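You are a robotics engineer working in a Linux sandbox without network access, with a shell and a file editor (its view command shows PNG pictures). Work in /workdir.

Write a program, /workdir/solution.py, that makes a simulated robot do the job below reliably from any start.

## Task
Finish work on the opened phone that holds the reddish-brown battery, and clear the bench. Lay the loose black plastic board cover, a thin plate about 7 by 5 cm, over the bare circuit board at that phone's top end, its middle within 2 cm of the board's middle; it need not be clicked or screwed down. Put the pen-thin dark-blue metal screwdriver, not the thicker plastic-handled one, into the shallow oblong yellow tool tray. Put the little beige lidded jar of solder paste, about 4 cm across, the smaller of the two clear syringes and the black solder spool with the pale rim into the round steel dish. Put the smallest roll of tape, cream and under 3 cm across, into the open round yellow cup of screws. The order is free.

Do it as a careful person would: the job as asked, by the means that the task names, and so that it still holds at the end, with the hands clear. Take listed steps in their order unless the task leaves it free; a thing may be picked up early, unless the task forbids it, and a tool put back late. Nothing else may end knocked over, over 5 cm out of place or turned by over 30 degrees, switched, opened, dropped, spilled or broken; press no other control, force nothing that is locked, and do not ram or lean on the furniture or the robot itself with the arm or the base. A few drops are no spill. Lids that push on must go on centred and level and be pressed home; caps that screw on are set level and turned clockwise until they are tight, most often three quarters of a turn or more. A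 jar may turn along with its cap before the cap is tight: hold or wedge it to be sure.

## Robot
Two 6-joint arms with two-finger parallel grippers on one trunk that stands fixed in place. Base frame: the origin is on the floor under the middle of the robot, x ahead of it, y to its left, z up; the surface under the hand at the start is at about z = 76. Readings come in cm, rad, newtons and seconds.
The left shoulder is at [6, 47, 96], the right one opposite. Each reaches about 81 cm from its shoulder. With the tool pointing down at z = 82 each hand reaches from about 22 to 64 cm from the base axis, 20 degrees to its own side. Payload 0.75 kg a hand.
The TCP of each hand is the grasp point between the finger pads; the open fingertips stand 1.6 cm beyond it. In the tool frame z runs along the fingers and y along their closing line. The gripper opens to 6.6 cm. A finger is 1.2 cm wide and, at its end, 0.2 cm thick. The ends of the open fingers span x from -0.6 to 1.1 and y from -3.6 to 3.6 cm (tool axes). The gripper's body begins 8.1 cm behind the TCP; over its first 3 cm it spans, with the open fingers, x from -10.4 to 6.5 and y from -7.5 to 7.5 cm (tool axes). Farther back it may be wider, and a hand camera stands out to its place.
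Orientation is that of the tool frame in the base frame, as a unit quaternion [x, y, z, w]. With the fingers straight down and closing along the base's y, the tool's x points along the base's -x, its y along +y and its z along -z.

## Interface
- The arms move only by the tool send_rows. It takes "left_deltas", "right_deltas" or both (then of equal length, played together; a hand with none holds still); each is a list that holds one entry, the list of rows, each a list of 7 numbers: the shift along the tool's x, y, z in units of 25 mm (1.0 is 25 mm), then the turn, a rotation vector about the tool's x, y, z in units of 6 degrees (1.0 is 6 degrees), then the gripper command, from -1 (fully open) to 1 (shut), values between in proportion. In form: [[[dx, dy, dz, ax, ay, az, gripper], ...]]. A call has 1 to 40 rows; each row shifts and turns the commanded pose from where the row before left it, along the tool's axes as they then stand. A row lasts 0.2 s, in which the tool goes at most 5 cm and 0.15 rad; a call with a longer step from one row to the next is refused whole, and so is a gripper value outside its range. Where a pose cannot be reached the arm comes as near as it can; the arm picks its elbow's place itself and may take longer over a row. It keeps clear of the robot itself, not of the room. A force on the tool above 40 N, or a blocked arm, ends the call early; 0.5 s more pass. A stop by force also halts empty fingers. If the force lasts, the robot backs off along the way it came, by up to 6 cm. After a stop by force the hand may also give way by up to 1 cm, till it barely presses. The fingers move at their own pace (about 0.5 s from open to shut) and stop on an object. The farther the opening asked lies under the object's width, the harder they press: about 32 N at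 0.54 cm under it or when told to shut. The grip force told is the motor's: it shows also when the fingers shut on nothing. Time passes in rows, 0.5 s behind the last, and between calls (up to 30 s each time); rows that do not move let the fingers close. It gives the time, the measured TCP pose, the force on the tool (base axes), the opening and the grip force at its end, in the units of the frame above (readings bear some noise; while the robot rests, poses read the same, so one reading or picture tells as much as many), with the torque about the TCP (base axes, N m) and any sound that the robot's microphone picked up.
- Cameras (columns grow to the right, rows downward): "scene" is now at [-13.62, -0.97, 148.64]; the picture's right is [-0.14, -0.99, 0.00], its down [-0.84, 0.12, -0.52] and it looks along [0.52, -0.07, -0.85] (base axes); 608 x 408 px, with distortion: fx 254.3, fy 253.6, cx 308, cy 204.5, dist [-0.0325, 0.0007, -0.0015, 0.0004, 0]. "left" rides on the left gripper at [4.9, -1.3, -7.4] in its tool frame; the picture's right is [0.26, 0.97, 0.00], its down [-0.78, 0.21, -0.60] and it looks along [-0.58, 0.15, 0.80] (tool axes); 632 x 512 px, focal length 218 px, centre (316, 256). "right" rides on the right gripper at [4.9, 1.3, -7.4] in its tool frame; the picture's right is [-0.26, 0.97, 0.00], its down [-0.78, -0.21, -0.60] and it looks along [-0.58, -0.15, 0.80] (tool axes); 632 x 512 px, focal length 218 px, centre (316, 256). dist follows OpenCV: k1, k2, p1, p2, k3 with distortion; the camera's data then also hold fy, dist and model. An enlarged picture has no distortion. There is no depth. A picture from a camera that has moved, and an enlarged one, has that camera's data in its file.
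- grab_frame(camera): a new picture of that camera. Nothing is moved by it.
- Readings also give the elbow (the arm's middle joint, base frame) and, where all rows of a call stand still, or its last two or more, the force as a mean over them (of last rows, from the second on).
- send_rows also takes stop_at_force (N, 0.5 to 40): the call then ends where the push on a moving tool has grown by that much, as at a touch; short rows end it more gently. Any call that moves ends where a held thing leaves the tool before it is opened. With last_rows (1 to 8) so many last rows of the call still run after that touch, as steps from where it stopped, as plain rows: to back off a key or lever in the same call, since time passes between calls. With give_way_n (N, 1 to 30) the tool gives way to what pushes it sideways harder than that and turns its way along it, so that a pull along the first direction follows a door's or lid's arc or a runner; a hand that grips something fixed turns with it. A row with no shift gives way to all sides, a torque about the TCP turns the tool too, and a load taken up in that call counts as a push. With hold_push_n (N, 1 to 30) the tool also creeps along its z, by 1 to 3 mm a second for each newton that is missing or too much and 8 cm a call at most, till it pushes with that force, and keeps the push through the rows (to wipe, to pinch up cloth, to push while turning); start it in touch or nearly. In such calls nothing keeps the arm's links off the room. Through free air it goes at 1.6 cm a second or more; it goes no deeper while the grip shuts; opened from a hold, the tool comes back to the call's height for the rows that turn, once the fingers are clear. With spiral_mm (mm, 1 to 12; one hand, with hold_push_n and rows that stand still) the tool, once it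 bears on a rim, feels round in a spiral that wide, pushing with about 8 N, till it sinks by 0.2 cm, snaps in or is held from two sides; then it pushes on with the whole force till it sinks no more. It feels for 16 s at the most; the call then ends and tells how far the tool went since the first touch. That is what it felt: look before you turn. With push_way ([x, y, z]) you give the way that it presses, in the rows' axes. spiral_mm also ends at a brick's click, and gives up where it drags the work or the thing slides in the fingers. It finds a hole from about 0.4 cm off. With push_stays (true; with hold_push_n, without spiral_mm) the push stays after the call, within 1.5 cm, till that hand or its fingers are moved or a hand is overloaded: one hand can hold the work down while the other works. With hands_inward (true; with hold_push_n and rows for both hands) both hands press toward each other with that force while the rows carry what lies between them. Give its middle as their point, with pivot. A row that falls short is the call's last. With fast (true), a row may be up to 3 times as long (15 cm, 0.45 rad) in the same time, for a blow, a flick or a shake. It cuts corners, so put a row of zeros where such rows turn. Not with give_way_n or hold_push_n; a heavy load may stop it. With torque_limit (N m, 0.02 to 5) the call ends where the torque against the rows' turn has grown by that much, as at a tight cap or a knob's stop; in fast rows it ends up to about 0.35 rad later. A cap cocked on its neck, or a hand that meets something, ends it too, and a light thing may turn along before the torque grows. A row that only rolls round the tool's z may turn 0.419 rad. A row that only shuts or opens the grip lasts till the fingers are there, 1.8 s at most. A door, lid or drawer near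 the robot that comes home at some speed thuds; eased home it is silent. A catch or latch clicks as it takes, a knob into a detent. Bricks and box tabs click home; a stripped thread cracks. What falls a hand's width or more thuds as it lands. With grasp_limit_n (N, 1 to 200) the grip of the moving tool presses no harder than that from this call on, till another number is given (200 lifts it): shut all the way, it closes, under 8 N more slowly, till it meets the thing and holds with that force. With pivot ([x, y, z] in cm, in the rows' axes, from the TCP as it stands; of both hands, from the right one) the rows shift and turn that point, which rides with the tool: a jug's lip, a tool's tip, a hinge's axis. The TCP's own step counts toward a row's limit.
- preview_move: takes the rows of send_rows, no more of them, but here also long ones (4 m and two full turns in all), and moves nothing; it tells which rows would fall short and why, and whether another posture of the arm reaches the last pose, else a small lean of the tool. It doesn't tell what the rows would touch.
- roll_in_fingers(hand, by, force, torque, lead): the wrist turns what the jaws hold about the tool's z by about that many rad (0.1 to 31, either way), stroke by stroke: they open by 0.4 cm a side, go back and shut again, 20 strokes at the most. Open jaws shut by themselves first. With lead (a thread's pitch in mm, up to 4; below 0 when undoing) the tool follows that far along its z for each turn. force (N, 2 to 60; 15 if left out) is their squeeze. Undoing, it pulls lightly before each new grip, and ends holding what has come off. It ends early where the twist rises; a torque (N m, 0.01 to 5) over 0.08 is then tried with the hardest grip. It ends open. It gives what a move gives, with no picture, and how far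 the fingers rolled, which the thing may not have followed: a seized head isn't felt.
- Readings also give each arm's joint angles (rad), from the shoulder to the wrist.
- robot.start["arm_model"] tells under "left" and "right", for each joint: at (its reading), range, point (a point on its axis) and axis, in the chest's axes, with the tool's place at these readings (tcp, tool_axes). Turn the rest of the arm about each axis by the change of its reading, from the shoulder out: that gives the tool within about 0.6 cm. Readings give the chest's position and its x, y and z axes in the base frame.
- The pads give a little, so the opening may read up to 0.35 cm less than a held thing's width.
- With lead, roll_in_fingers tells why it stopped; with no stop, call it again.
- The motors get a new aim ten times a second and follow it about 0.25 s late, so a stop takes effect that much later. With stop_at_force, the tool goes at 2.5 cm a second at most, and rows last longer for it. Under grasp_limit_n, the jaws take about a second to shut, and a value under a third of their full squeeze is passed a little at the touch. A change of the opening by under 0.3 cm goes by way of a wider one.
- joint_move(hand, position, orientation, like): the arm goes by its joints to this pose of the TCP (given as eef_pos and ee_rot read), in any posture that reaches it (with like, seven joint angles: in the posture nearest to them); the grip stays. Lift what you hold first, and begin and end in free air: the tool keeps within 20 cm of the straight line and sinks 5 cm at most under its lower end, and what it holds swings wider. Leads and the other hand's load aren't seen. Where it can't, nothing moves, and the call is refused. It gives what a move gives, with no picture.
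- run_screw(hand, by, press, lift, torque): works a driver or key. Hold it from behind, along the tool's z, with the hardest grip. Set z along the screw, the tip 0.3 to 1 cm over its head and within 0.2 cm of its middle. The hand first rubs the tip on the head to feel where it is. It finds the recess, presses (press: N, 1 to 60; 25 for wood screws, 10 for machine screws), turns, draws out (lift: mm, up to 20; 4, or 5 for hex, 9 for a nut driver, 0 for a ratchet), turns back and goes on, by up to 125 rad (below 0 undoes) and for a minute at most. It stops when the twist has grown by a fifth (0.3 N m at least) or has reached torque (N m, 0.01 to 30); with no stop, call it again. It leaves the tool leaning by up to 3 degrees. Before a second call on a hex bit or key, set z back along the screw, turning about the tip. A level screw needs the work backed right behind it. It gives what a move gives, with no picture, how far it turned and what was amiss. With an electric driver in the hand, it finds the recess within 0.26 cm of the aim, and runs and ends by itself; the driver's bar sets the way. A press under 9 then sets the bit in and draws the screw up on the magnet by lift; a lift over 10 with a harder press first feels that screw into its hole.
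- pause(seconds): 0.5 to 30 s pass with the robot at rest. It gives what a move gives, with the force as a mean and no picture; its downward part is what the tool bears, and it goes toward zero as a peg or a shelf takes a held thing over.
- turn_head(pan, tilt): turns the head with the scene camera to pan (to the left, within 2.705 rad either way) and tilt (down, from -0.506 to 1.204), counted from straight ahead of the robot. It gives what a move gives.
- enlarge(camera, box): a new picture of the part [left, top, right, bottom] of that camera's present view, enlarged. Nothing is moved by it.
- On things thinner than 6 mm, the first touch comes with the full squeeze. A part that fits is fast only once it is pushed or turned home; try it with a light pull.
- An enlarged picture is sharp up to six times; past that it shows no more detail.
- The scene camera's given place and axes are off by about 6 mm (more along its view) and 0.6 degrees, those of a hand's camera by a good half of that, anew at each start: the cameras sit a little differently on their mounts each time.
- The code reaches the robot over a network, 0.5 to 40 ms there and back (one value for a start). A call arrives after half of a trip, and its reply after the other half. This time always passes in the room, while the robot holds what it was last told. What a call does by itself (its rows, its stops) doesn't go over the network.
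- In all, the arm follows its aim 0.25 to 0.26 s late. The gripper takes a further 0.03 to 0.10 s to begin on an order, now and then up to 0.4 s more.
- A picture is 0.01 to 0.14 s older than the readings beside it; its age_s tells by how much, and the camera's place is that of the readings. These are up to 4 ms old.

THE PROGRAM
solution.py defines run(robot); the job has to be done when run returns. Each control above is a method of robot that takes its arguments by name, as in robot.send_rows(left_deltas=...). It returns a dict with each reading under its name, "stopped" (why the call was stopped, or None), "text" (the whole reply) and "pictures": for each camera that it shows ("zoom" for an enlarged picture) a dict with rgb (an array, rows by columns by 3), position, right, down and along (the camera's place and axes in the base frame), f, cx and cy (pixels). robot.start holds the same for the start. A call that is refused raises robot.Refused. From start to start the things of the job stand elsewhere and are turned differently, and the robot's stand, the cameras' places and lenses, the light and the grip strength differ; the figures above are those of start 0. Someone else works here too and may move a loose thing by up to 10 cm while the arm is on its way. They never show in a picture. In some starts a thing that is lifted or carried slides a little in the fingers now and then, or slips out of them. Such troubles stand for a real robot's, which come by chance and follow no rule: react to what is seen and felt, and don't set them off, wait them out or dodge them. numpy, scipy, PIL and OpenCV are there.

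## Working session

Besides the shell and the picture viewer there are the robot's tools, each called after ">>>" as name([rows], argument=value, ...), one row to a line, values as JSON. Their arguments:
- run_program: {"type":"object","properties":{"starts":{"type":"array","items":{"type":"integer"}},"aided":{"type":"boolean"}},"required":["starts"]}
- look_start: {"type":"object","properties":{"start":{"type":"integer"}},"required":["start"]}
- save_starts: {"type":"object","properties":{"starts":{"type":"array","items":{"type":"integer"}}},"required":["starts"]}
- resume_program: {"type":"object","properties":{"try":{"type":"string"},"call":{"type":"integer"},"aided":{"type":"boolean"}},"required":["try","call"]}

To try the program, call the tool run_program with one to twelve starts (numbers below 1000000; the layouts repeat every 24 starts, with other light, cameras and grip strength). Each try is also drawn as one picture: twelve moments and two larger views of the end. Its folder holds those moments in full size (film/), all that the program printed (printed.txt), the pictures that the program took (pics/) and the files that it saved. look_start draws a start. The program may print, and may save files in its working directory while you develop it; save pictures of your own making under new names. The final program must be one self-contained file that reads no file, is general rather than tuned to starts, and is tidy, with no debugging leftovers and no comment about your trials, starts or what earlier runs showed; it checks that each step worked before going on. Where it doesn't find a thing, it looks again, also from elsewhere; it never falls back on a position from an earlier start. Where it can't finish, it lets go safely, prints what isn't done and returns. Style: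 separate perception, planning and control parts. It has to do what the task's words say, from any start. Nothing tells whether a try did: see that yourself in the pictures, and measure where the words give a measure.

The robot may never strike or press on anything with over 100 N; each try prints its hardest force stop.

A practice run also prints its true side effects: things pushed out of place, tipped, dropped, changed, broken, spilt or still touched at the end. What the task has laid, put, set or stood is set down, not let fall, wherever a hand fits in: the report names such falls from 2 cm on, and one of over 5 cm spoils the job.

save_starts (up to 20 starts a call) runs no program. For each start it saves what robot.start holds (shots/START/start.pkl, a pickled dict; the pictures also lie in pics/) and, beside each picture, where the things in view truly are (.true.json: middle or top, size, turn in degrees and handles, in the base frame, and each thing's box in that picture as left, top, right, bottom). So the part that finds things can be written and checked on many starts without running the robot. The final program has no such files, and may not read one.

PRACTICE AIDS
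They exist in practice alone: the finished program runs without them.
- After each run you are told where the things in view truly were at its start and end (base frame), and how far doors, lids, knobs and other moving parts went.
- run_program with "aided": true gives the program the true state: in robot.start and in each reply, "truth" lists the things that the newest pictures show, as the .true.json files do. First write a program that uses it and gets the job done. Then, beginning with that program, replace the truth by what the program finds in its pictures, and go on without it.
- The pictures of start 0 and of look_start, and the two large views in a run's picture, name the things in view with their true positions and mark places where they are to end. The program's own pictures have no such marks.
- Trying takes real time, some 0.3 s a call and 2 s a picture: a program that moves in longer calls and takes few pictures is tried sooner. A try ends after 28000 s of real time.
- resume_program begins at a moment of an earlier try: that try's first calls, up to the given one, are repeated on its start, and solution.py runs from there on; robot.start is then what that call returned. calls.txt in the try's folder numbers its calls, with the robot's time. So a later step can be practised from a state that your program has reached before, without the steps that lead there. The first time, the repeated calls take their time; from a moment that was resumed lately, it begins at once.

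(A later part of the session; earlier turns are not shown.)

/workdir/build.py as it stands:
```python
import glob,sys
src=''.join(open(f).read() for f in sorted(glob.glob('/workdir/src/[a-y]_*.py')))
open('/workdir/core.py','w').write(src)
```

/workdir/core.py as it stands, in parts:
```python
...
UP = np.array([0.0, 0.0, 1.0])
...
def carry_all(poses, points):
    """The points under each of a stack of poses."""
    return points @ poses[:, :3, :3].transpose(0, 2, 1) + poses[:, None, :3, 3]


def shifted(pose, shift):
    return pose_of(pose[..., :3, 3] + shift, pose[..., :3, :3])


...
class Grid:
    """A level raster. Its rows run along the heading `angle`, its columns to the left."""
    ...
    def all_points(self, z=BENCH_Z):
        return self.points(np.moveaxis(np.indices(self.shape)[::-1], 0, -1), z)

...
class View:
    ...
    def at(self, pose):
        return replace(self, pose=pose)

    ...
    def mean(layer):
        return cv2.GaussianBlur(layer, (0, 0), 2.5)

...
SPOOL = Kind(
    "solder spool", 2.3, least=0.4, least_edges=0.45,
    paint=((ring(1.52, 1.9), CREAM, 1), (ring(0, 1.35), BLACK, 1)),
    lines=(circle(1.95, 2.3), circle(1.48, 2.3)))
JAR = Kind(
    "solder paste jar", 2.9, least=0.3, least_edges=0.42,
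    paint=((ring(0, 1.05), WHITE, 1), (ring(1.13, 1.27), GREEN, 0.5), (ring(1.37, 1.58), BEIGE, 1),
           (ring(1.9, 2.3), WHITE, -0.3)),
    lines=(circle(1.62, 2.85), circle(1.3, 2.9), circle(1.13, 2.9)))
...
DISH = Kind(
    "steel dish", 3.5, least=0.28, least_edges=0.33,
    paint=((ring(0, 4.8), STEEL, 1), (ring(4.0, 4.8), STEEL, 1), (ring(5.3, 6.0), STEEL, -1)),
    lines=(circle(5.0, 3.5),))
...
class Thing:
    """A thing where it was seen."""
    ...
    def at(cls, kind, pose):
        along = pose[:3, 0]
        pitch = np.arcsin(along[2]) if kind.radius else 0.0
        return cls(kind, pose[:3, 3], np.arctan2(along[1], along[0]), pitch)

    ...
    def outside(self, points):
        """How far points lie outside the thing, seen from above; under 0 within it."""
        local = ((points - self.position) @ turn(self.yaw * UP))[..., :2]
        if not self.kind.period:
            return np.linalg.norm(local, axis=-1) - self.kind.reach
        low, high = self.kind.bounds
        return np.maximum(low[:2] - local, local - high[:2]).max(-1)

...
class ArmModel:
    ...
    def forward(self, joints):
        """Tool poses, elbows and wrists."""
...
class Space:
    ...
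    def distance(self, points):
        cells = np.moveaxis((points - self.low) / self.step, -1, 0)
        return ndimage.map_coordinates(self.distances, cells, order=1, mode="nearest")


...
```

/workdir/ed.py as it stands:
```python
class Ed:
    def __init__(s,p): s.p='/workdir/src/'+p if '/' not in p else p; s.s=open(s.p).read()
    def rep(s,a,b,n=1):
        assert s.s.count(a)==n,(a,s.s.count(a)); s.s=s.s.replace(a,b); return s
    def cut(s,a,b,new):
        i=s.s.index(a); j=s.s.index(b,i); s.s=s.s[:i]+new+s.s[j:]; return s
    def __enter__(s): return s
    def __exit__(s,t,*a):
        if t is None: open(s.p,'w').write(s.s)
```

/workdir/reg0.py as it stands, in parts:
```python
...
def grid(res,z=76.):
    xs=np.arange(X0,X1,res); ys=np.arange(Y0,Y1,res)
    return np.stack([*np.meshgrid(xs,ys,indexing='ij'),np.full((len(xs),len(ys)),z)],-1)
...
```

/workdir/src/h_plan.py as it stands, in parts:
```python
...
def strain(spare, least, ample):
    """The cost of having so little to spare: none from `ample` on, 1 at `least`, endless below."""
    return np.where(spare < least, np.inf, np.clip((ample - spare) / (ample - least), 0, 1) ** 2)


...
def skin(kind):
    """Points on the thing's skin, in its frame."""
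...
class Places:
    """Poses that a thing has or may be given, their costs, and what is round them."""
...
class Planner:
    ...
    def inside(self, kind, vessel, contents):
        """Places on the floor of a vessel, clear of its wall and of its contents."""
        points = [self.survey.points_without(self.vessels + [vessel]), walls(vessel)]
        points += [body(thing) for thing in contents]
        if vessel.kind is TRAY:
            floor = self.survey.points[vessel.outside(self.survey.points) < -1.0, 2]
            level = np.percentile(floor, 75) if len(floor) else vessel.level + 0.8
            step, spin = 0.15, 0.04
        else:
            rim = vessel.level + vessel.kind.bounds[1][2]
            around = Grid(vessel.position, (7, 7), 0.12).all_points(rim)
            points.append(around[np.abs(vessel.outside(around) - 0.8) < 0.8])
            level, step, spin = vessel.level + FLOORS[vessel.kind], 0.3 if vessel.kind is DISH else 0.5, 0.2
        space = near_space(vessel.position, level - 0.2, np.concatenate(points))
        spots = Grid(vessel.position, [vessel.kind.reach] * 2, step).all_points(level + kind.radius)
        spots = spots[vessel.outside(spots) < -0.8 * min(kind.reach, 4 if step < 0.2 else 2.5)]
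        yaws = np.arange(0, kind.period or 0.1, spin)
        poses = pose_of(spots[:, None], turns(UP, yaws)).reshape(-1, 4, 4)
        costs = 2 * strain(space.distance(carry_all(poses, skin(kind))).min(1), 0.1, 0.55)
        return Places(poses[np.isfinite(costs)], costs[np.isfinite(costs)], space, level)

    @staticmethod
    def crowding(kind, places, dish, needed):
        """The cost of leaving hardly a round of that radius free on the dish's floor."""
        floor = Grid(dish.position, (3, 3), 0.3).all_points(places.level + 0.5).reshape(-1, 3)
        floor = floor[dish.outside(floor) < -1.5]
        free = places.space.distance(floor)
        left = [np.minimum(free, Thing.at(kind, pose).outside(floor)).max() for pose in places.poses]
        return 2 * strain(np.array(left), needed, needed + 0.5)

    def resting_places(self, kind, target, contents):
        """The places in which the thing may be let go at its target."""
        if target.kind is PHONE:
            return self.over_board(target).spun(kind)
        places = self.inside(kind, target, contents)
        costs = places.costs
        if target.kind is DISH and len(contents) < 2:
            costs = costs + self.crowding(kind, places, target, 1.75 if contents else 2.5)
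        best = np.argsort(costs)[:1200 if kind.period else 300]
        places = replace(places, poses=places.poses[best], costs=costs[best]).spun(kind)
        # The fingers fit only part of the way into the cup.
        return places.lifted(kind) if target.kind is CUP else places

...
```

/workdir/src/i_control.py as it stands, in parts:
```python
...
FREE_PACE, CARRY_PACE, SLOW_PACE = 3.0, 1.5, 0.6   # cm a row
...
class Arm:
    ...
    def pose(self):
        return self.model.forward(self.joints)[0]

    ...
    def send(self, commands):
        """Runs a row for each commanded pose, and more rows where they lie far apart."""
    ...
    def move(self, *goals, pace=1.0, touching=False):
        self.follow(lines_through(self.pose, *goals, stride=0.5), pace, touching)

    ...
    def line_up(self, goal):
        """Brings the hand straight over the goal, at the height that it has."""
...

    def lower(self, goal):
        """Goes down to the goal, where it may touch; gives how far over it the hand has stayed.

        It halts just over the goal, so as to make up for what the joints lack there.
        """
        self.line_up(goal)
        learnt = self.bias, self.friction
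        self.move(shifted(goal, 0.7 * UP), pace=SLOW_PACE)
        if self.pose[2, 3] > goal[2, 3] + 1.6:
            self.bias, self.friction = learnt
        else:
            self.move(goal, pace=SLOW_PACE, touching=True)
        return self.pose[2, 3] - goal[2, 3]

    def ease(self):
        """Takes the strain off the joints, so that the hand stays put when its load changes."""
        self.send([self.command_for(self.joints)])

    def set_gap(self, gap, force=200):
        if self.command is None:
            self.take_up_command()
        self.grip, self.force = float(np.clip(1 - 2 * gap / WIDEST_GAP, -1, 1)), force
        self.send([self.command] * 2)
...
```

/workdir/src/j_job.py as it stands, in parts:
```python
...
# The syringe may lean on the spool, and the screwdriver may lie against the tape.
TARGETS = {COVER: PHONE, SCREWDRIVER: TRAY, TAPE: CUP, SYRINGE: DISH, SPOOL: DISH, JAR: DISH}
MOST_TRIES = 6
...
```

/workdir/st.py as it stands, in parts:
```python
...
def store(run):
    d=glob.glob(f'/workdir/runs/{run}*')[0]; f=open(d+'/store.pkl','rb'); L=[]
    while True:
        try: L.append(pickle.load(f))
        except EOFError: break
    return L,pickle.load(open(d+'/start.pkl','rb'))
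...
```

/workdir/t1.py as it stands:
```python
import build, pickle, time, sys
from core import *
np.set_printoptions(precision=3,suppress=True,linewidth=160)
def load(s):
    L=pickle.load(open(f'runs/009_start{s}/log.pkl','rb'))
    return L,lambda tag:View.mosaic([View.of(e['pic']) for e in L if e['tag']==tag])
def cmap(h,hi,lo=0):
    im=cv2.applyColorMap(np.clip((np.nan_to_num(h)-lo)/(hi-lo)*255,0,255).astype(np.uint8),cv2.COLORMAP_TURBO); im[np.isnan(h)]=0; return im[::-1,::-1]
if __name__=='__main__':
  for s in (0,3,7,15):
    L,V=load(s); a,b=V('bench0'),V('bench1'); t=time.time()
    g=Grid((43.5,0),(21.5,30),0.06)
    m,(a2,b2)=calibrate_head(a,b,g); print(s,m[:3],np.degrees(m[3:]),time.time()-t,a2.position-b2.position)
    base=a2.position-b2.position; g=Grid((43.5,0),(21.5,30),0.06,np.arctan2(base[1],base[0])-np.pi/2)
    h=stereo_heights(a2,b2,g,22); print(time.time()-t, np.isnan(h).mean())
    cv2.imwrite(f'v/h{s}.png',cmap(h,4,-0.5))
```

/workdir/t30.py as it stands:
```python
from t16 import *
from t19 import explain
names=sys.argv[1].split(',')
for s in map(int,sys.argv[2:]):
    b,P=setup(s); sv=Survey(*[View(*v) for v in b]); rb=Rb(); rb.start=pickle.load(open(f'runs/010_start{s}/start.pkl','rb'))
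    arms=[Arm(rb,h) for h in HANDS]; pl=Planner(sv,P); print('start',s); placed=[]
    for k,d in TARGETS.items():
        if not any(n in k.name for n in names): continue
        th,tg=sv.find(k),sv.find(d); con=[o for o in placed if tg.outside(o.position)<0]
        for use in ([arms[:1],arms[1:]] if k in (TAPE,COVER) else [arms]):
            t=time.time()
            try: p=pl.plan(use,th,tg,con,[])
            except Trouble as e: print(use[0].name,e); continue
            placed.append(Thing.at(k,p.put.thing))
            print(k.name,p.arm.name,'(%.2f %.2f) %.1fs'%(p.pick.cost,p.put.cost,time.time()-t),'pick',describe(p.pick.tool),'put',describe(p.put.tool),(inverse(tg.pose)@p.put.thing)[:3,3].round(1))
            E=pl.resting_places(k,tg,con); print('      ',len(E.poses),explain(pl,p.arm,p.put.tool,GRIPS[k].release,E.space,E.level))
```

```bash
cd /workdir; cat > t33.py <<'E'
from st import *
import matplotlib; matplotlib.use('Agg'); import matplotlib.pyplot as plt
class Rb: pass
fig,ax=plt.subplots(4,4,figsize=(15,10))
for c,(run,hand) in enumerate((('014_start0','right'),('014_start2','right'),('014_start15','right'),('014_start7','right'))):
    L,s=store(run); rb=Rb(); rb.start=s; arm=Arm(rb,hand)
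    M=[e for e in L if e['what']=='move' and e['hand']==hand and not e['touch']]
    q=np.array([e['q'] for e in M]); d=np.array([e['cmd']-e['q'] for e in M]); mv=np.array([e['q']-e['q0'] for e in M])
    reach=np.linalg.norm((arm.nominal.forward(q)[2]-arm.nominal.shoulder)[:,:2],axis=1)
    for r,j in enumerate((0,1,2,4)):
        big=np.abs(mv[:,j])>0.003
        ax[r,c].scatter(reach[big],1000*d[big,j],c=np.where(mv[big,j]>0,'r','b'),s=12); ax[r,c].scatter(reach[~big],1000*d[~big,j],c='0.7',s=8); ax[r,c].set_title(f'{run} j{j}',fontsize=8); ax[r,c].grid()
plt.tight_layout(); plt.savefig('v/a.png',dpi=80)
E
python3 t33.py 2>&1 | tail -3
```

```text
    import matplotlib; matplotlib.use('Agg'); import matplotlib.pyplot as plt
    ^^^^^^^^^^^^^^^^^
ModuleNotFoundError: No module named 'matplotlib'
```

View /workdir/v/a.png

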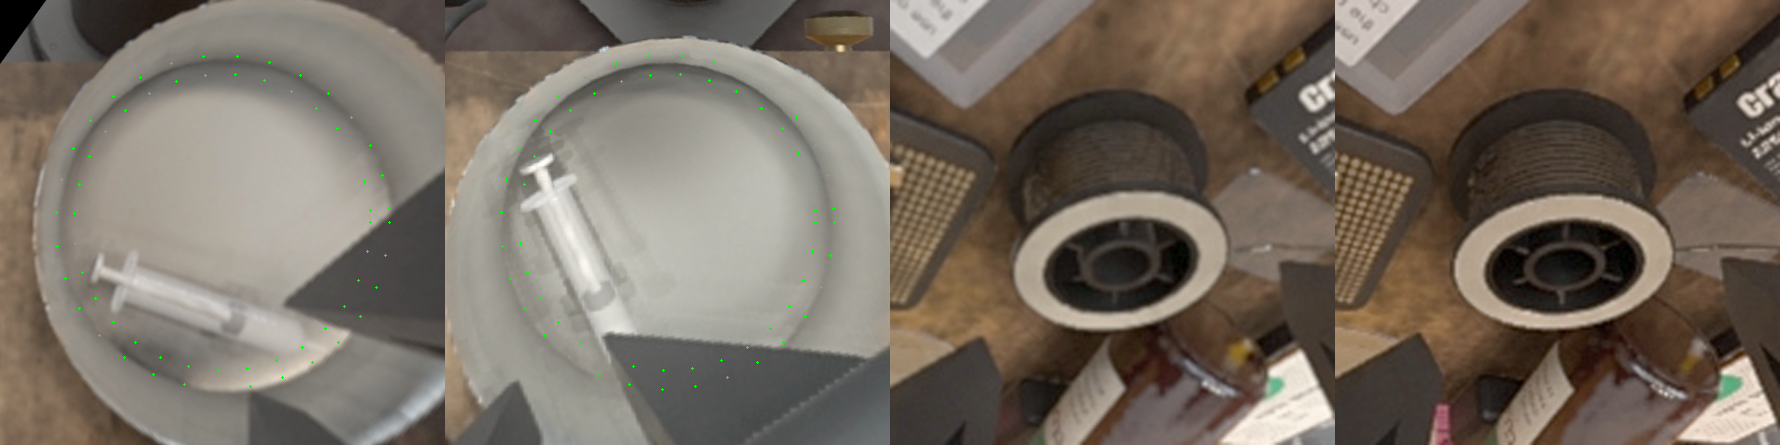

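```bash
cd /workdir; cat > t33.py <<'E'
from st import *
class Rb: pass
np.set_printoptions(precision=1,suppress=True,linewidth=200)
for run,hand,lo in (('014_start0','right',50),('014_start2','right',50)):
    L,s=store(run); rb=Rb(); rb.start=s; arm=Arm(rb,hand)
    for e in L:
        if e['what']=='move' and e['hand']==hand:
            T,_,w=arm.nominal.forward(e['q']); reach=np.linalg.norm((w-arm.nominal.shoulder)[:2])
            if T[0,3]>lo-3: print(e['n'],'T' if e['touch'] else ' ','r%.0f z%.1f'%(reach,T[2,3]),'moved',(1000*(e['q']-e['q0']))[:3].round(),'lead',(1000*(e['cmd']-e['q']))[:3],'lack',(1000*(e['aim']-e['q']))[:3],'b',1000*e['bias'][1:3],'f',1000*e['fr'][1:3])
E
python3 t33.py
```

```text
143   r54 z83.7 moved [ -913.  1355. -1019.] lead [-1.6 -4.3 -3.1] lack [ 0.7  1.9 -4.6] b [ 5.4 -4. ] f [19.3  8.1]
145   r55 z80.3 moved [ 5. 63. -0.] lead [  3.6  -4.2 -12.7] lack [  4.3   0.6 -10.3] b [ 5.6 -7.5] f [19.6  4.1]
147   r55 z80.2 moved [ 6.  5. -5.] lead [  1.1  -3.7 -22.8] lack [-1.3  0.9 -5.6] b [ 5.8 -9.3] f [19.8  6.2]
148   r55 z79.5 moved [ -0.  18. -12.] lead [ -2.6  -6.7 -13.6] lack [-0.8 -2.8  7.9] b [ 4.8 -6.5] f [18.7  3. ]
149 T r55 z79.1 moved [-1.  8.  4.] lead [-1.9 -4.  -5.6] lack [0.6 2.  3.9] b [ 4.8 -6.5] f [18.7  3. ]
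152   r55 z80.1 moved [ -0. -22.   2.] lead [ -0.2 -53.5 -20.1] lack [  0.3 -10.1  -4.8] b [ 1.3 -8.1] f [22.7  4.8]
176   r57 z84.0 moved [ -895.  1472. -1241.] lead [-1.5 -7.9  2. ] lack [ 1.2 -2.1  7.1] b [ 6.5 -5.8] f [16.9 12.1]
178   r57 z80.3 moved [-1. 54. 17.] lead [ -1.6 -12.2   0.5] lack [ 0.1 -4.8  0.7] b [ 4.8 -5.7] f [15.  12.2]
180   r57 z80.0 moved [  1.  14. -10.] lead [  3.4  -9.1 -16.3] lack [-0.   2.1  7.6] b [ 5.5 -3.1] f [15.8  9.1]
181 T r57 z79.2 moved [ 1.  7. 12.] lead [ 0.3 -1.9 -4.8] lack [-0.6  7.7 -4.9] b [ 5.5 -3.1] f [15.8  9.1]
184   r57 z80.3 moved [  1. -12. -12.] lead [  0.3 -61.4  -8.2] lack [ -0.6 -20.2   9.7] b [2.  0.4] f [19.8  5.1]
140   r56 z84.4 moved [ -892.  1381. -1130.] lead [-1.7 -3.5 -3.6] lack [ 0.9  8.  -6. ] b [ 7.3 -4.6] f [17.5  8.5]
142   r56 z80.8 moved [ 0. 60.  7.] lead [-3.5 -6.8  2.4] lack [-2.  -1.2  4.8] b [ 6.8 -3. ] f [17.  10.3]
144   r56 z80.9 moved [-10.   7. -18.] lead [ -4.9  -3.8 -21.2] lack [-1.8  2.8 -2. ] b [ 7.8 -3.7] f [18.1 11.1]
145   r56 z79.6 moved [-4. 21.  6.] lead [-1.7 -4.  -3.7] lack [ 2.4  0.6 -5. ] b [ 8.  -5.5] f [18.3  9. ]
146 T r56 z79.0 moved [  5.  16. -11.] lead [  1.6  -7.4 -13.8] lack [-2.6 -3.3  6.7] b [ 8.  -5.5] f [18.3  9. ]
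149   r56 z80.2 moved [  1. -20.  -5.] lead [  0.5 -49.1 -19. ] lack [-0.8 -8.3  1.2] b [ 5.1 -5. ] f [21.7  8.4]
172   r56 z83.6 moved [ -991.  1448. -1147.] lead [ -1.9  -2.4 -10.8] lack [  1.3   1.3 -12.3] b [ 8.3 -4.6] f [19.5  4.6]
174   r56 z80.7 moved [-0. 48. 11.] lead [  0.5  -0.1 -16.3] lack [ 1.8  2.6 -9.5] b [ 9.2 -8.1] f [20.5  1.8]
176   r56 z79.5 moved [ 1. 23. -5.] lead [  1.3  -1.1 -19.4] lack [ 1.2 -0.4 -3.5] b [ 9.  -9.3] f [20.4  3.2]
177 T r56 z78.5 moved [ 2. 16. -0.] lead [ -0.2  -4.4 -22.7] lack [-1.  -3.3 -4.2] b [ 9.  -9.3] f [20.4  3.2]
180   r56 z80.0 moved [  0. -27.  -0.] lead [ -1.2 -50.1 -10.8] lack [-0.3 -8.3  2. ] b [ 6.1 -8.9] f [23.7  3.7]
```

```bash
cd /workdir; python3 - <<'E'
from ed import Ed
with Ed('i_control.py') as e:
    e.cut("    def lower(self, goal):","    def ease(self):",'''    def lower(self, goal):
        """Goes down to the goal or till it touches; gives how far over the goal it has stayed.

        The last bit is felt out in steps, by which the friction is neither eased nor reversed.
        """
        def height():
            return self.pose[2, 3] - goal[2, 3]

        self.line_up(goal)
        learnt = self.bias, self.friction
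        self.move(shifted(goal, 0.8 * UP), pace=SLOW_PACE)
        if height() > 1.6:
            self.bias, self.friction = learnt
        for _ in range(4):
            before, step = height(), min(height(), 0.45)
            if step > 0.08:
                self.send([shifted(self.command, -part * step * UP) for part in (0.6, 1)])
            if before - height() < step / 3:
                break
        return height()

''')
with Ed('h_plan.py') as e:
    e.rep('''        costs = 2 * strain(space.distance(carry_all(poses, skin(kind))).min(1), 0.1, 0.55)
        return Places(poses[np.isfinite(costs)], costs[np.isfinite(costs)], space, level)
''','''        clearances = space.distance(carry_all(poses, skin(kind)))
        squeezed = 5 + 20 * np.mean(clearances < 0.1, 1)   # if there is no free place
        costs = np.minimum(2 * strain(clearances.min(1), 0.1, 0.55), squeezed)
        best = np.argsort(costs)[:3000]
        return Places(poses[best], costs[best], space, level)
''')
    e.cut("    @staticmethod\n    def crowding","    def resting_places",'''    @staticmethod
    def crowding(kind, places, dish, ample):
        """The cost of leaving no round of an ample radius free on the dish's floor."""
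        floor = Grid(dish.position, (3, 3), 0.3).all_points(places.level + 0.5).reshape(-1, 3)
        floor = floor[dish.outside(floor) < -1.5]
        free = places.space.distance(floor)
        left = [np.minimum(free, Thing.at(kind, pose).outside(floor)).max() for pose in places.poses]
        return 6 * np.maximum(ample - np.array(left), 0) ** 2

''')
    e.rep('''        if target.kind is DISH and len(contents) < 2:
            costs = costs + self.crowding(kind, places, target, 1.75 if contents else 2.5)
''','''        if kind is SPOOL:   # the loose end of its wire needs room to the wall
            costs = costs + 0.3 * np.sum((places.poses[:, :3, 3] - target.position) ** 2, 1)
        if target.kind is DISH and len(contents) < 2:
            costs = costs + self.crowding(kind, places, target, 2.8 if contents else 3.4)
''')
    e.rep("# The fingers fit only part","# The fingers fit only part")
with Ed('j_job.py') as e:
    e.rep("SYRINGE: DISH, SPOOL: DISH, JAR: DISH","SYRINGE: DISH, JAR: DISH, SPOOL: DISH")
E
python3 build.py; (python3 t30.py syr,spool,jar 8 2 > v/o1.txt &  python3 t30.py syr,spool,jar 13 27 > v/o2.txt; wait); cat v/o1.txt v/o2.txt | cut -c1-210
```

```text
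start 8
small syringe right (0.15 1.61) 2.9s pick [50.  -5.  78.8] tilt 21 toward 30, x-heading -178 put [ 28.5 -13.3  77.9] tilt 9 toward -94, x-heading 175 [-0.3 -2.4  0.7]
       6000 finger 0.60 at [ 29.7 -15.   79.6] low 0.01 | arm 15.0 #19 hand 3.5 #6 play 0.64 spare 16.9 q [ 1.02  0.58  1.73 -0.09  0.99  1.16]
solder paste jar right (0.09 0.76) 4.8s pick [26.6  7.1 79.4] tilt 10 toward 60, x-heading -120 put [ 30.8 -11.   79.5] tilt 10 toward 0, x-heading 180 [2.4 0.  0.2]
       9000 finger 0.64 at [31.7 -8.3 79.9] low 1.70 | arm 16.2 #19 hand 4.6 #5 play 0.50 spare 18.6 q [ 1.03  0.5   1.81 -0.22  0.75  1.19]
solder spool right (0.53 1.40) 3.8s pick [54.8 -4.8 79.1] tilt 27 toward 60, x-heading -120 put [26.8 -9.9 79.2] tilt 26 toward 144, x-heading -36 [-1.5  1.2  0.2]
       9000 finger 0.70 at [29.6 -9.1 79.3] low 1.25 | arm 15.2 #19 hand 2.1 #5 play 0.65 spare 18.1 q [ 0.85  0.57  1.78  0.6   0.93 -2.06]
start 2
small syringe right (0.52 1.61) 4.0s pick [50.2 -0.1 78.7] tilt 26 toward 51, x-heading -177 put [28.1 -7.9 77.9] tilt 9 toward -94, x-heading 175 [-0.3 -2.4  0.7]
       6000 finger 0.60 at [29.3 -9.7 79.6] low 0.01 | arm 14.8 #19 hand 3.4 #6 play 0.53 spare 12.5 q [ 1.09  0.7   1.5  -0.08  1.1   1.21]
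solder paste jar right (0.30 0.77) 5.2s pick [26.5 12.  79.4] tilt 19 toward 72, x-heading -108 put [30.2 -5.7 79.6] tilt 19 toward 0, x-heading 180 [2.4 0.  0.2]
       9000 finger 0.75 at [29.9 -7.9 77.8] low 1.63 | arm 14.0 #19 hand 3.1 #5 play 0.54 spare 15.7 q [ 1.17  0.59  1.67 -0.46  0.79  1.48]
solder spool right (1.09 1.59) 3.3s pick [54.8  0.2 79. ] tilt 33 toward 48, x-heading -131 put [26.5 -4.6 79.2] tilt 32 toward 156, x-heading -23 [-1.5  1.2  0.2]
       9000 finger 0.68 at [30.5 -2.3 80. ] low 1.23 | arm 14.1 #19 hand 1.7 #5 play 0.48 spare 11.9 q [ 0.9   0.75  1.47  0.61  1.17 -2.14]
start 13
small syringe right (0.52 1.87) 3.1s pick [50.  -0.1 78.8] tilt 27 toward 50, x-heading -178 put [27.8 -6.2 77.9] tilt 9 toward 90, x-heading 180 [0.  2.4 0.7]
       6000 finger 0.55 at [29.1 -4.6 79.6] low 0.01 | arm 3.4 #13 hand 3.1 #5 play 0.42 spare 17.4 q [1.04 0.57 1.75 0.14 0.67 0.94]
solder paste jar right (0.38 0.93) 5.1s pick [26.5 11.3 79.2] tilt 20 toward 96, x-heading 96 put [25.5 -8.7 79.3] tilt 19 toward 180, x-heading 180 [-2.4 -0.3  0.2]
       9000 finger 0.62 at [ 24.1 -11.   78.6] low 1.67 | arm 3.0 #13 hand 3.5 #9 play 0.58 spare 14.1 q [0.97 0.64 1.59 0.32 1.14 0.8 ]
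solder spool right (1.10 2.80) 3.1s pick [54.7  0.2 79. ] tilt 33 toward 36, x-heading -144 put [28.5 -9.8 79.2] tilt 33 toward -35, x-heading 144 [ 1.5 -1.5  0.2]
       9000 finger 0.49 at [ 25.8 -10.6  79.1] low 1.23 | arm 4.8 #3 hand 0.9 #5 play 0.55 spare 14.9 q [ 1.26  0.67  1.63 -0.61  1.13  2.24]
start 27
small syringe right (0.02 1.61) 5.3s pick [49.9 -9.7 78.9] tilt 19 toward 3, x-heading -176 put [ 27.4 -17.6  77.9] tilt 9 toward -94, x-heading 175 [-0.3 -2.4  0.7]
       6000 finger 0.60 at [ 28.6 -19.4  79.6] low 0.01 | arm 15.0 #19 hand 2.9 #5 play 0.64 spare 21.2 q [ 0.99  0.48  1.92 -0.11  0.89  1.14]
solder paste jar right (0.09 0.83) 5.5s pick [26.9  1.9 79.3] tilt 10 toward 168, x-heading 168 put [ 25.2 -14.9  79.4] tilt 10 toward 168, x-heading 168 [-2.4  0.6  0.2]
       9000 finger 0.61 at [ 24.5 -11.9  79.9] low 1.72 | arm 16.7 #19 hand 3.5 #5 play 0.60 spare 21.8 q [0.95 0.43 1.95 0.21 0.85 1.01]
solder spool right (0.38 1.76) 3.5s pick [54.8 -9.6 79.1] tilt 20 toward 60, x-heading -120 put [ 28.9 -15.1  79.2] tilt 19 toward 0, x-heading 180 [1.8 0.3 0.2]
       9000 finger 0.45 at [ 28.5 -17.6  77.4] low 1.28 | arm 13.9 #19 hand 1.7 #5 play 0.34 spare 24.8 q [ 1.1   0.39  2.07 -0.58  0.59  1.57]
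```

>>> run_program(starts=[40,41,42,43,44,45,46,47], aided=true)

```text
start 40: the program ran to its end; ended at 462 s after 246 calls; force stops 0; side effects: none; picture: runs/015_start40/film.png
truly, at the start (base frame, cm): board cover middle [30.0, 4.0, 76.1], turned -90.0 degrees; opened phone middle [38.8, 10.8, 76.4], turned -125.0 degrees; solder paste jar middle [26.5, 12.0, 77.4], turned -90.0 degrees; steel dish middle [27.9, -5.2, 77.8], turned -178.0 degrees; precision screwdriver middle [40.2, 0.4, 76.5], turned 68.0 degrees; tool tray middle [41.8, -8.6, 76.7], turned -90.0 degrees; solder spool middle [54.6, 0.9, 77.5], turned -90.0 degrees; small tape roll middle [36.4, 0.4, 76.5], turned -89.0 degrees; screw cup middle [41.2, 23.7, 77.7], turned -90.0 degrees; earbud middle [37.0, 29.8, 104.9], turned -92.0 degrees; neckband pod middle [33.1, 31.1, 102.9], turned 138.0 degrees; earbud wire middle [36.9, 30.0, 110.2]; lid middle [39.2, -15.7, 80.5], turned 75.0 degrees; charging cable middle [40.8, 34.0, 104.4]; neckband earphones middle [34.2, 30.7, 118.6]; flux tub middle [39.2, -15.7, 79.4], turned 75.0 degrees
truly, at the end (base frame, cm): board cover middle [42.7, 7.4, 76.8], turned -125.0 degrees; opened phone middle [38.8, 10.8, 76.4], turned -125.0 degrees; solder paste jar middle [26.9, -3.7, 77.8], turned -57.0 degrees; steel dish middle [28.7, -5.5, 77.8], turned -175.0 degrees; precision screwdriver middle [41.5, -8.7, 77.2], turned 127.0 degrees; tool tray middle [41.8, -8.6, 76.7], turned -90.0 degrees; small syringe middle [27.6, -7.7, 77.2], turned -131.0 degrees; solder spool middle [30.0, -6.3, 77.9], turned 158.0 degrees; small tape roll middle [41.8, 23.7, 77.1], turned -6.0 degrees; screw cup middle [41.2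, 23.7, 77.7], turned -90.0 degrees; neckband pod middle [33.1, 31.1, 102.9], turned 138.0 degrees; earbud middle [37.0, 29.8, 104.9], turned -92.0 degrees; earbud wire middle [36.9, 30.0, 110.2]; neckband earphones middle [34.2, 30.7, 118.6]; iron cord middle [26.2, -21.3, 75.6]; charging cable middle [40.8, 34.0, 104.4]
truly, parts that move: right bench drawer slides from 0 (shut) to 277 (open) mm: 0 at the start, 0 to 0 on the way, 0 at the end; phone power key slides from 0 (shut) to 1 (open) mm: -0 at the start, -0 to -0 on the way, -0 at the end; syringe plunger slides from 0 (shut) to 25 (open) mm: -0 at the start, -0 to -0 on the way, -0 at the end
All six things are in their places.
[1, 1, 1, 1, 1, 1]

start 41: the program ran to its end; ended at 561 s after 304 calls; force stops 0; side effects: none; picture: runs/015_start41/film.png
truly, at the start (base frame, cm): board cover middle [30.0, 4.0, 76.1], turned -90.0 degrees; opened phone middle [38.8, 10.8, 76.4], turned -125.0 degrees; solder paste jar middle [26.5, 12.0, 77.4], turned -90.0 degrees; steel dish middle [27.7, -7.8, 77.8], turned -83.0 degrees; precision screwdriver middle [40.2, 0.4, 76.5], turned 68.0 degrees; tool tray middle [41.8, -8.6, 76.7], turned -90.0 degrees; small syringe middle [50.8, 0.3, 77.5], turned -88.0 degrees; solder spool middle [54.6, 0.9, 77.5], turned -90.0 degrees; small tape roll middle [36.4, 0.3, 76.5], turned -89.0 degrees; screw cup middle [41.2, 23.7, 77.7], turned -90.0 degrees; neckband pod middle [33.1, 31.0, 102.9], turned 138.0 degrees; earbud middle [37.0, 29.8, 104.9], turned -92.0 degrees; earbud wire middle [36.9, 30.0, 110.2]; charging cable middle [40.8, 34.0, 104.4]; neckband earphones middle [34.2, 30.7, 118.6]; charging cable middle [47.0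, 31.3, 109.8]
truly, at the end (base frame, cm): board cover middle [42.6, 7.4, 76.8], turned -125.0 degrees; opened phone middle [38.8, 10.8, 76.4], turned -125.0 degrees; solder paste jar middle [28.1, -5.3, 77.8], turned -109.0 degrees; steel dish middle [27.4, -7.7, 77.8], turned -83.0 degrees; precision screwdriver middle [41.6, -8.9, 77.2], turned 127.0 degrees; tool tray middle [41.8, -8.6, 76.7], turned -90.0 degrees; small syringe middle [25.5, -6.3, 76.8], turned -22.0 degrees; solder spool middle [28.0, -8.6, 77.9], turned 178.0 degrees; small tape roll middle [41.6, 23.9, 77.1], turned -42.0 degrees; screw cup middle [41.2, 23.7, 77.7], turned -90.0 degrees; neckband pod middle [33.1, 31.0, 102.9], turned 138.0 degrees; earbud middle [37.0, 29.8, 104.9], turned -92.0 degrees; neckband earphones middle [34.2, 30.7, 118.6]; earbud wire middle [36.9, 30.0, 110.2]; iron cord middle [26.2, -21.4, 75.6]; charging cable middle [40.8, 34.0, 104.4]
truly, parts that move: heat dial turns from -110 (shut) to 110 (open) degrees: -110 at the start, -110 to -110 on the way, -110 at the end; right bench drawer slides from 0 (shut) to 277 (open) mm: 0 at the start, 0 to 0 on the way, 0 at the end; phone power key slides from 0 (shut) to 1 (open) mm: -0 at the start, -0 to -0 on the way, -0 at the end; syringe plunger slides from 0 (shut) to 25 (open) mm: -0 at the start, -0 to -0 on the way, -0 at the end
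All six things are in their places.
[1, 1, 1, 1, 2, 2]

start 42: the program ran to its end; ended at 451 s after 247 calls; force stops 0; side effects: none; picture: runs/015_start42/film.png
truly, at the start (base frame, cm): board cover middle [30.0, 4.0, 76.1], turned -90.0 degrees; opened phone middle [38.8, 10.8, 76.4], turned -125.0 degrees; solder paste jar middle [26.5, 12.0, 77.4], turned -90.0 degrees; steel dish middle [27.8, -8.5, 77.8], turned -84.0 degrees; precision screwdriver middle [40.2, 0.4, 76.5], turned 68.0 degrees; tool tray middle [41.8, -8.6, 76.7], turned -90.0 degrees; small syringe middle [50.8, 0.3, 77.5], turned -88.0 degrees; solder spool middle [54.6, 0.9, 77.5], turned -90.0 degrees; small tape roll middle [36.4, 0.3, 76.5], turned -89.0 degrees; screw cup middle [41.2, 23.7, 77.7], turned -90.0 degrees; neckband pod middle [33.1, 31.0, 102.9], turned 138.0 degrees; earbud middle [37.0, 29.8, 104.9], turned -92.0 degrees; charging cable middle [40.8, 34.0, 104.4]; neckband pod middle [36.8, 30.0, 117.2], turned -180.0 degrees; neckband earphones middle [34.2, 30.7, 118.6]; charging cable middle [47.1, 32.2, 107.0]
truly, at the end (base frame, cm): board cover middle [42.5, 7.6, 77.0], turned -124.0 degrees; opened phone middle [38.8, 10.8, 76.4], turned -125.0 degrees; solder paste jar middle [27.1, -10.4, 77.8], turned -74.0 degrees; steel dish middle [27.0, -8.2, 77.8], turned -80.0 degrees; precision screwdriver middle [41.6, -8.8, 77.2], turned 126.0 degrees; tool tray middle [41.8, -8.6, 76.7], turned -90.0 degrees; small syringe middle [24.6, -8.3, 76.8], turned 164.0 degrees; solder spool middle [25.7, -6.6, 78.7], turned -35.0 degrees; small tape roll middle [41.8, 24.1, 77.1], turned -24.0 degrees; screw cup middle [41.2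, 23.7, 77.7], turned -90.0 degrees; iron cord middle [26.2, -21.4, 75.6]; lid middle [27.1, -10.4, 78.9], turned -74.0 degrees; charging cable middle [40.8, 34.0, 104.4]; soldering iron middle [31.2, -38.4, 78.6], turned -110.0 degrees; phone plug middle [31.2, 29.6, 76.3], turned 2.0 degrees; syringe plunger middle [25.0, -7.0, 76.8], slid to 0.0 (shut 0.0, open 2.5)
truly, parts that move: right bench drawer slides from 0 (shut) to 277 (open) mm: 0 at the start, 0 to 0 on the way, 0 at the end; phone power key slides from 0 (shut) to 1 (open) mm: -0 at the start, -0 to -0 on the way, -0 at the end; syringe plunger slides from 0 (shut) to 25 (open) mm: -0 at the start, -0 to -0 on the way, 0 at the end
All six things are in their places.
[1, 1, 1, 1, 1, 1]

start 43: the program ran to its end; ended at 455 s after 246 calls; force stops 0; side effects: none; picture: runs/015_start43/film.png
truly, at the start (base frame, cm): board cover middle [30.0, 4.0, 76.1], turned -90.0 degrees; opened phone middle [38.8, 10.8, 76.4], turned -125.0 degrees; solder paste jar middle [26.5, 12.0, 77.4], turned -90.0 degrees; steel dish middle [27.4, -5.6, 77.8], turned -179.0 degrees; precision screwdriver middle [40.2, 0.4, 76.5], turned 68.0 degrees; tool tray middle [41.8, -8.6, 76.7], turned -90.0 degrees; small syringe middle [50.8, 0.3, 77.5], turned -88.0 degrees; solder spool middle [54.6, 0.9, 77.5], turned -90.0 degrees; small tape roll middle [36.4, 0.4, 76.5], turned -89.0 degrees; screw cup middle [41.2, 23.7, 77.7], turned -90.0 degrees; earbud middle [37.0, 29.8, 104.9], turned -92.0 degrees; neckband pod middle [33.1, 31.1, 102.9], turned 138.0 degrees; earbud wire middle [36.9, 30.0, 110.2]; charging cable middle [40.8, 34.0, 104.4]; neckband earphones middle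 [34.2, 30.7, 118.6]; lid middle [39.2, -15.7, 80.5], turned 75.0 degrees
truly, at the end (base frame, cm): board cover middle [42.4, 7.2, 77.0], turned -125.0 degrees; opened phone middle [38.8, 10.8, 76.4], turned -125.0 degrees; solder paste jar middle [26.8, -7.7, 77.8], turned -127.0 degrees; steel dish middle [27.2, -5.3, 77.8], turned 180.0 degrees; precision screwdriver middle [41.6, -8.7, 77.2], turned 127.0 degrees; tool tray middle [41.8, -8.6, 76.7], turned -90.0 degrees; small syringe middle [25.0, -4.1, 76.9], turned -18.0 degrees; solder spool middle [26.9, -3.9, 77.9], turned -44.0 degrees; small tape roll middle [41.2, 24.0, 77.0], turned -29.0 degrees; screw cup middle [41.2, 23.7, 77.7], turned -90.0 degrees; neckband pod middle [33.1, 31.1, 102.9], turned 138.0 degrees; earbud middle [37.0, 29.8, 104.9], turned -92.0 degrees; iron cord middle [26.2, -21.3, 75.6]; charging cable middle [40.8, 34.0, 104.4]; soldering iron middle [31.2, -38.4, 78.6], turned -110.0 degrees; lid middle [26.8, -7.7, 78.9], turned -127.0 degrees
truly, parts that move: heat dial turns from -110 (shut) to 110 (open) degrees: -110 at the start, -110 to -110 on the way, -110 at the end; right bench drawer slides from 0 (shut) to 277 (open) mm: 0 at the start, 0 to 0 on the way, 0 at the end; syringe plunger slides from 0 (shut) to 25 (open) mm: -0 at the start, -0 to -0 on the way, -0 at the end; phone power key slides from 0 (shut) to 1 (open) mm: -0 at the start, -0 to -0 on the way, -0 at the end
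All six things are in their places.
[1, 1, 1, 1, 1, 1]

start 44: the program ran to its end; ended at 450 s after 247 calls; force stops 0; side effects: none; picture: runs/015_start44/film.png
truly, at the start (base frame, cm): board cover middle [30.0, 4.0, 76.1], turned -90.0 degrees; opened phone middle [38.8, 10.8, 76.4], turned -125.0 degrees; solder paste jar middle [26.5, 12.0, 77.4], turned -90.0 degrees; steel dish middle [27.4, -6.9, 77.8], turned -96.0 degrees; precision screwdriver middle [40.2, 0.4, 76.5], turned 68.0 degrees; tool tray middle [41.8, -8.6, 76.7], turned -90.0 degrees; solder spool middle [54.6, 0.9, 77.5], turned -90.0 degrees; small tape roll middle [36.4, 0.4, 76.5], turned -89.0 degrees; screw cup middle [41.2, 23.7, 77.7], turned -90.0 degrees; earbud middle [37.0, 29.8, 104.9], turned -92.0 degrees; neckband pod middle [33.1, 31.1, 102.9], turned 138.0 degrees; charging cable middle [40.8, 34.0, 104.4]; charging cable middle [47.1, 32.2, 107.0]; phone plug middle [49.1, 31.2, 89.7], turned 116.0 degrees; charging cable middle [47.9, 33.1, 104.8]; charging cable middle [47.0, 31.3, 109.8]
truly, at the end (base frame, cm): board cover middle [42.5, 7.5, 77.0], turned -125.0 degrees; opened phone middle [38.8, 10.8, 76.4], turned -125.0 degrees; solder paste jar middle [25.0, -6.2, 77.8], turned -29.0 degrees; steel dish middle [27.4, -6.8, 77.8], turned -94.0 degrees; precision screwdriver middle [41.6, -8.7, 77.2], turned 126.0 degrees; tool tray middle [41.8, -8.6, 76.7], turned -90.0 degrees; small syringe middle [27.8, -9.1, 76.9], turned -92.0 degrees; solder spool middle [29.1, -5.4, 77.9], turned -113.0 degrees; small tape roll middle [41.1, 23.7, 76.9], turned -30.0 degrees; screw cup middle [41.2, 23.7, 77.7], turned -90.0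 degrees; neckband pod middle [33.1, 31.1, 102.9], turned 138.0 degrees; earbud middle [37.0, 29.8, 104.9], turned -92.0 degrees; earbud wire middle [36.9, 30.0, 110.2]; neckband earphones middle [34.2, 30.7, 118.6]; neckband pod middle [36.8, 30.0, 117.2], turned -180.0 degrees; iron cord middle [26.2, -21.3, 75.6]
truly, parts that move: right bench drawer slides from 0 (shut) to 277 (open) mm: 0 at the start, 0 to 0 on the way, 0 at the end; phone power key slides from 0 (shut) to 1 (open) mm: -0 at the start, -0 to -0 on the way, -0 at the end; syringe plunger slides from 0 (shut) to 25 (open) mm: -0 at the start, -0 to -0 on the way, 0 at the end
All six things are in their places.
[1, 1, 1, 1, 1, 1]

start 45: the program ran to its end; ended at 497 s after 273 calls; force stops 0; side effects: eject pin tipped; picture: runs/015_start45/film.png
truly, at the start (base frame, cm): board cover middle [30.0, 4.0, 76.1], turned -90.0 degrees; opened phone middle [38.8, 10.8, 76.4], turned -125.0 degrees; solder paste jar middle [26.5, 12.0, 77.4], turned -90.0 degrees; steel dish middle [27.4, -6.4, 77.8], turned -7.0 degrees; precision screwdriver middle [40.2, 0.4, 76.5], turned 68.0 degrees; tool tray middle [41.8, -8.6, 76.7], turned -90.0 degrees; small syringe middle [50.8, 0.3, 77.5], turned -88.0 degrees; solder spool middle [54.6, 0.9, 77.5], turned -90.0 degrees; small tape roll middle [36.4, 0.3, 76.5], turned -89.0 degrees; screw cup middle [41.2, 23.7, 77.7], turned -90.0 degrees; earbud middle [37.0, 29.8, 104.9], turned -92.0 degrees; neckband pod middle [33.1, 31.0, 102.9], turned 138.0 degrees; charging cable middle [40.8, 34.0, 104.4]; neckband pod middle [36.8, 30.0, 117.2], turned -180.0 degrees; phone plug middle [45.5, 31.3, 91.8], turned 116.0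 degrees; lid middle [26.5, 12.0, 78.5], turned -90.0 degrees
truly, at the end (base frame, cm): board cover middle [42.9, 7.8, 76.8], turned -123.0 degrees; opened phone middle [39.1, 11.2, 76.5], turned -123.0 degrees; solder paste jar middle [25.1, -5.8, 77.8], turned -30.0 degrees; steel dish middle [27.4, -6.3, 77.8], turned -8.0 degrees; precision screwdriver middle [41.5, -8.5, 77.1], turned 53.0 degrees; tool tray middle [41.8, -8.6, 76.7], turned -90.0 degrees; small syringe middle [27.8, -8.8, 76.9], turned -94.0 degrees; solder spool middle [29.1, -5.0, 77.9], turned -114.0 degrees; small tape roll middle [41.7, 23.8, 76.9], turned -13.0 degrees; screw cup middle [41.2, 23.7, 77.7], turned -90.0 degrees; neckband pod middle [33.1, 31.0, 102.9], turned 138.0 degrees; earbud middle [37.0, 29.8, 104.9], turned -92.0 degrees; iron cord middle [26.2, -21.4, 75.6]; charging cable middle [40.8, 34.0, 104.4]; soldering iron middle [31.2, -38.4, 78.6], turned -110.0 degrees; lid middle [25.1, -5.8, 78.9], turned -30.0 degrees
truly, parts that move: right bench drawer slides from 0 (shut) to 277 (open) mm: 0 at the start, 0 to 0 on the way, 0 at the end; phone power key slides from 0 (shut) to 1 (open) mm: -0 at the start, -0 to -0 on the way, -0 at the end; syringe plunger slides from 0 (shut) to 25 (open) mm: -0 at the start, -0 to -0 on the way, 0 at the end
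All six things are in their places.
[1, 2, 1, 1, 1, 1]

start 46: the program ran to its end; ended at 456 s after 247 calls; force stops 0; side effects: none; picture: runs/015_start46/film.png
truly, at the start (base frame, cm): board cover middle [30.0, 4.0, 76.1], turned -90.0 degrees; opened phone middle [38.8, 10.8, 76.4], turned -125.0 degrees; solder paste jar middle [26.5, 12.0, 77.4], turned -90.0 degrees; steel dish middle [27.9, -5.8, 77.8], turned 95.0 degrees; precision screwdriver middle [40.2, 0.4, 76.5], turned 68.0 degrees; tool tray middle [41.8, -8.6, 76.7], turned -90.0 degrees; solder spool middle [54.6, 0.9, 77.5], turned -90.0 degrees; small tape roll middle [36.4, 0.3, 76.5], turned -89.0 degrees; screw cup middle [41.2, 23.7, 77.7], turned -90.0 degrees; earbud middle [37.0, 29.8, 104.9], turned -92.0 degrees; neckband pod middle [33.1, 31.0, 102.9], turned 138.0 degrees; charging cable middle [40.8, 34.0, 104.4]; charging cable middle [47.1, 32.2, 107.0]; charging cable middle [47.0, 31.3, 109.8]; charging cable middle [47.9, 33.1, 104.8]; lid middle [39.2, -15.7, 80.5], turned 75.0 degrees
truly, at the end (base frame, cm): board cover middle [42.7, 7.3, 76.8], turned -126.0 degrees; opened phone middle [38.8, 10.8, 76.4], turned -125.0 degrees; solder paste jar middle [30.0, -4.9, 77.8], turned -151.0 degrees; steel dish middle [27.4, -5.0, 77.8], turned 92.0 degrees; precision screwdriver middle [41.7, -8.6, 77.2], turned 127.0 degrees; tool tray middle [41.8, -8.6, 76.7], turned -90.0 degrees; small syringe middle [27.5, -7.2, 76.8], turned -96.0 degrees; solder spool middle [25.7, -3.9, 77.9], turned -2.0 degrees; small tape roll middle [41.8, 23.9, 77.1], turned -17.0 degrees; screw cup middle [41.2, 23.7, 77.7], turned -90.0 degrees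; neckband pod middle [33.1, 31.0, 102.9], turned 138.0 degrees; earbud middle [37.0, 29.8, 104.9], turned -92.0 degrees; earbud wire middle [36.9, 30.0, 110.2]; neckband earphones middle [34.2, 30.7, 118.6]; iron cord middle [26.2, -21.4, 75.6]; charging cable middle [40.8, 34.0, 104.4]
truly, parts that move: right bench drawer slides from 0 (shut) to 277 (open) mm: 0 at the start, 0 to 0 on the way, 0 at the end; syringe plunger slides from 0 (shut) to 25 (open) mm: -0 at the start, -0 to -0 on the way, 0 at the end; phone power key slides from 0 (shut) to 1 (open) mm: -0 at the start, -0 to -0 on the way, -0 at the end
All six things are in their places.
[1, 1, 1, 1, 1, 1]

start 47: the program ran to its end; ended at 507 s after 275 calls; force stops 0; side effects: none; picture: runs/015_start47/film.png
truly, at the start (base frame, cm): board cover middle [30.0, -1.0, 76.1], turned -90.0 degrees; opened phone middle [38.8, 5.8, 76.4], turned -125.0 degrees; solder paste jar middle [26.5, 7.0, 77.4], turned -90.0 degrees; steel dish middle [27.8, -13.5, 77.8], turned 8.0 degrees; precision screwdriver middle [40.2, -4.6, 76.5], turned 68.0 degrees; tool tray middle [41.8, -13.6, 76.7], turned -90.0 degrees; solder spool middle [54.6, -4.1, 77.5], turned -90.0 degrees; small tape roll middle [36.4, -4.7, 76.5], turned -89.0 degrees; screw cup middle [41.2, 18.7, 77.7], turned -90.0 degrees; earbud middle [37.0, 24.8, 104.9], turned -92.0 degrees; neckband pod middle [33.1, 26.0, 102.9], turned 138.0 degrees; phone plug middle [45.5, 26.3, 91.8], turned 116.0 degrees; charging cable middle [40.8, 29.0, 104.4]; lid middle [39.2, -20.7, 80.5], turned 75.0 degrees; lid middle [26.5, 7.0, 78.5], turned -90.0 degrees; 5000 mAh phone battery middle [37.5, 6.7, 76.7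], turned -125.0 degrees
truly, at the end (base frame, cm): board cover middle [43.0, 2.5, 76.8], turned -126.0 degrees; opened phone middle [38.8, 5.8, 76.4], turned -125.0 degrees; solder paste jar middle [30.3, -13.6, 77.8], turned -162.0 degrees; steel dish middle [27.8, -13.5, 77.8], turned 8.0 degrees; precision screwdriver middle [41.6, -13.9, 77.2], turned 127.0 degrees; tool tray middle [41.8, -13.6, 76.7], turned -90.0 degrees; small syringe middle [28.1, -15.9, 76.8], turned -94.0 degrees; solder spool middle [26.1, -12.6, 77.9], turned -6.0 degrees; small tape roll middle [41.7, 19.4, 77.1], turned -35.0 degrees; screw cup middle [41.2, 18.7, 77.7], turned -90.0 degrees; neckband pod middle [33.1, 26.0, 102.9], turned 138.0 degrees; earbud middle [37.0, 24.8, 104.9], turned -92.0 degrees; neckband earphones middle [34.2, 25.7, 118.6]; earbud wire middle [36.9, 25.0, 110.2]; iron cord middle [26.2, -26.4, 75.6]; charging cable middle [40.8, 29.0, 104.4]
truly, parts that move: station power switch turns from 12 (shut) to -12 (open) degrees: 12 at the start, 12 to 12 on the way, 12 at the end; heat dial turns from -110 (shut) to 110 (open) degrees: -110 at the start, -110 to -110 on the way, -110 at the end; tweezer leg turns from 0 (shut) to 2 (open) degrees: -0 at the start, -0 to -0 on the way, -0 at the end; right bench drawer slides from 0 (shut) to 277 (open) mm: 0 at the start, 0 to 0 on the way, 0 at the end; syringe plunger slides from 0 (shut) to 25 (open) mm: -0 at the start, -0 to -0 on the way, 0 at the end
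All six things are in their places.
[1, 2, 1, 1, 1, 1]
```

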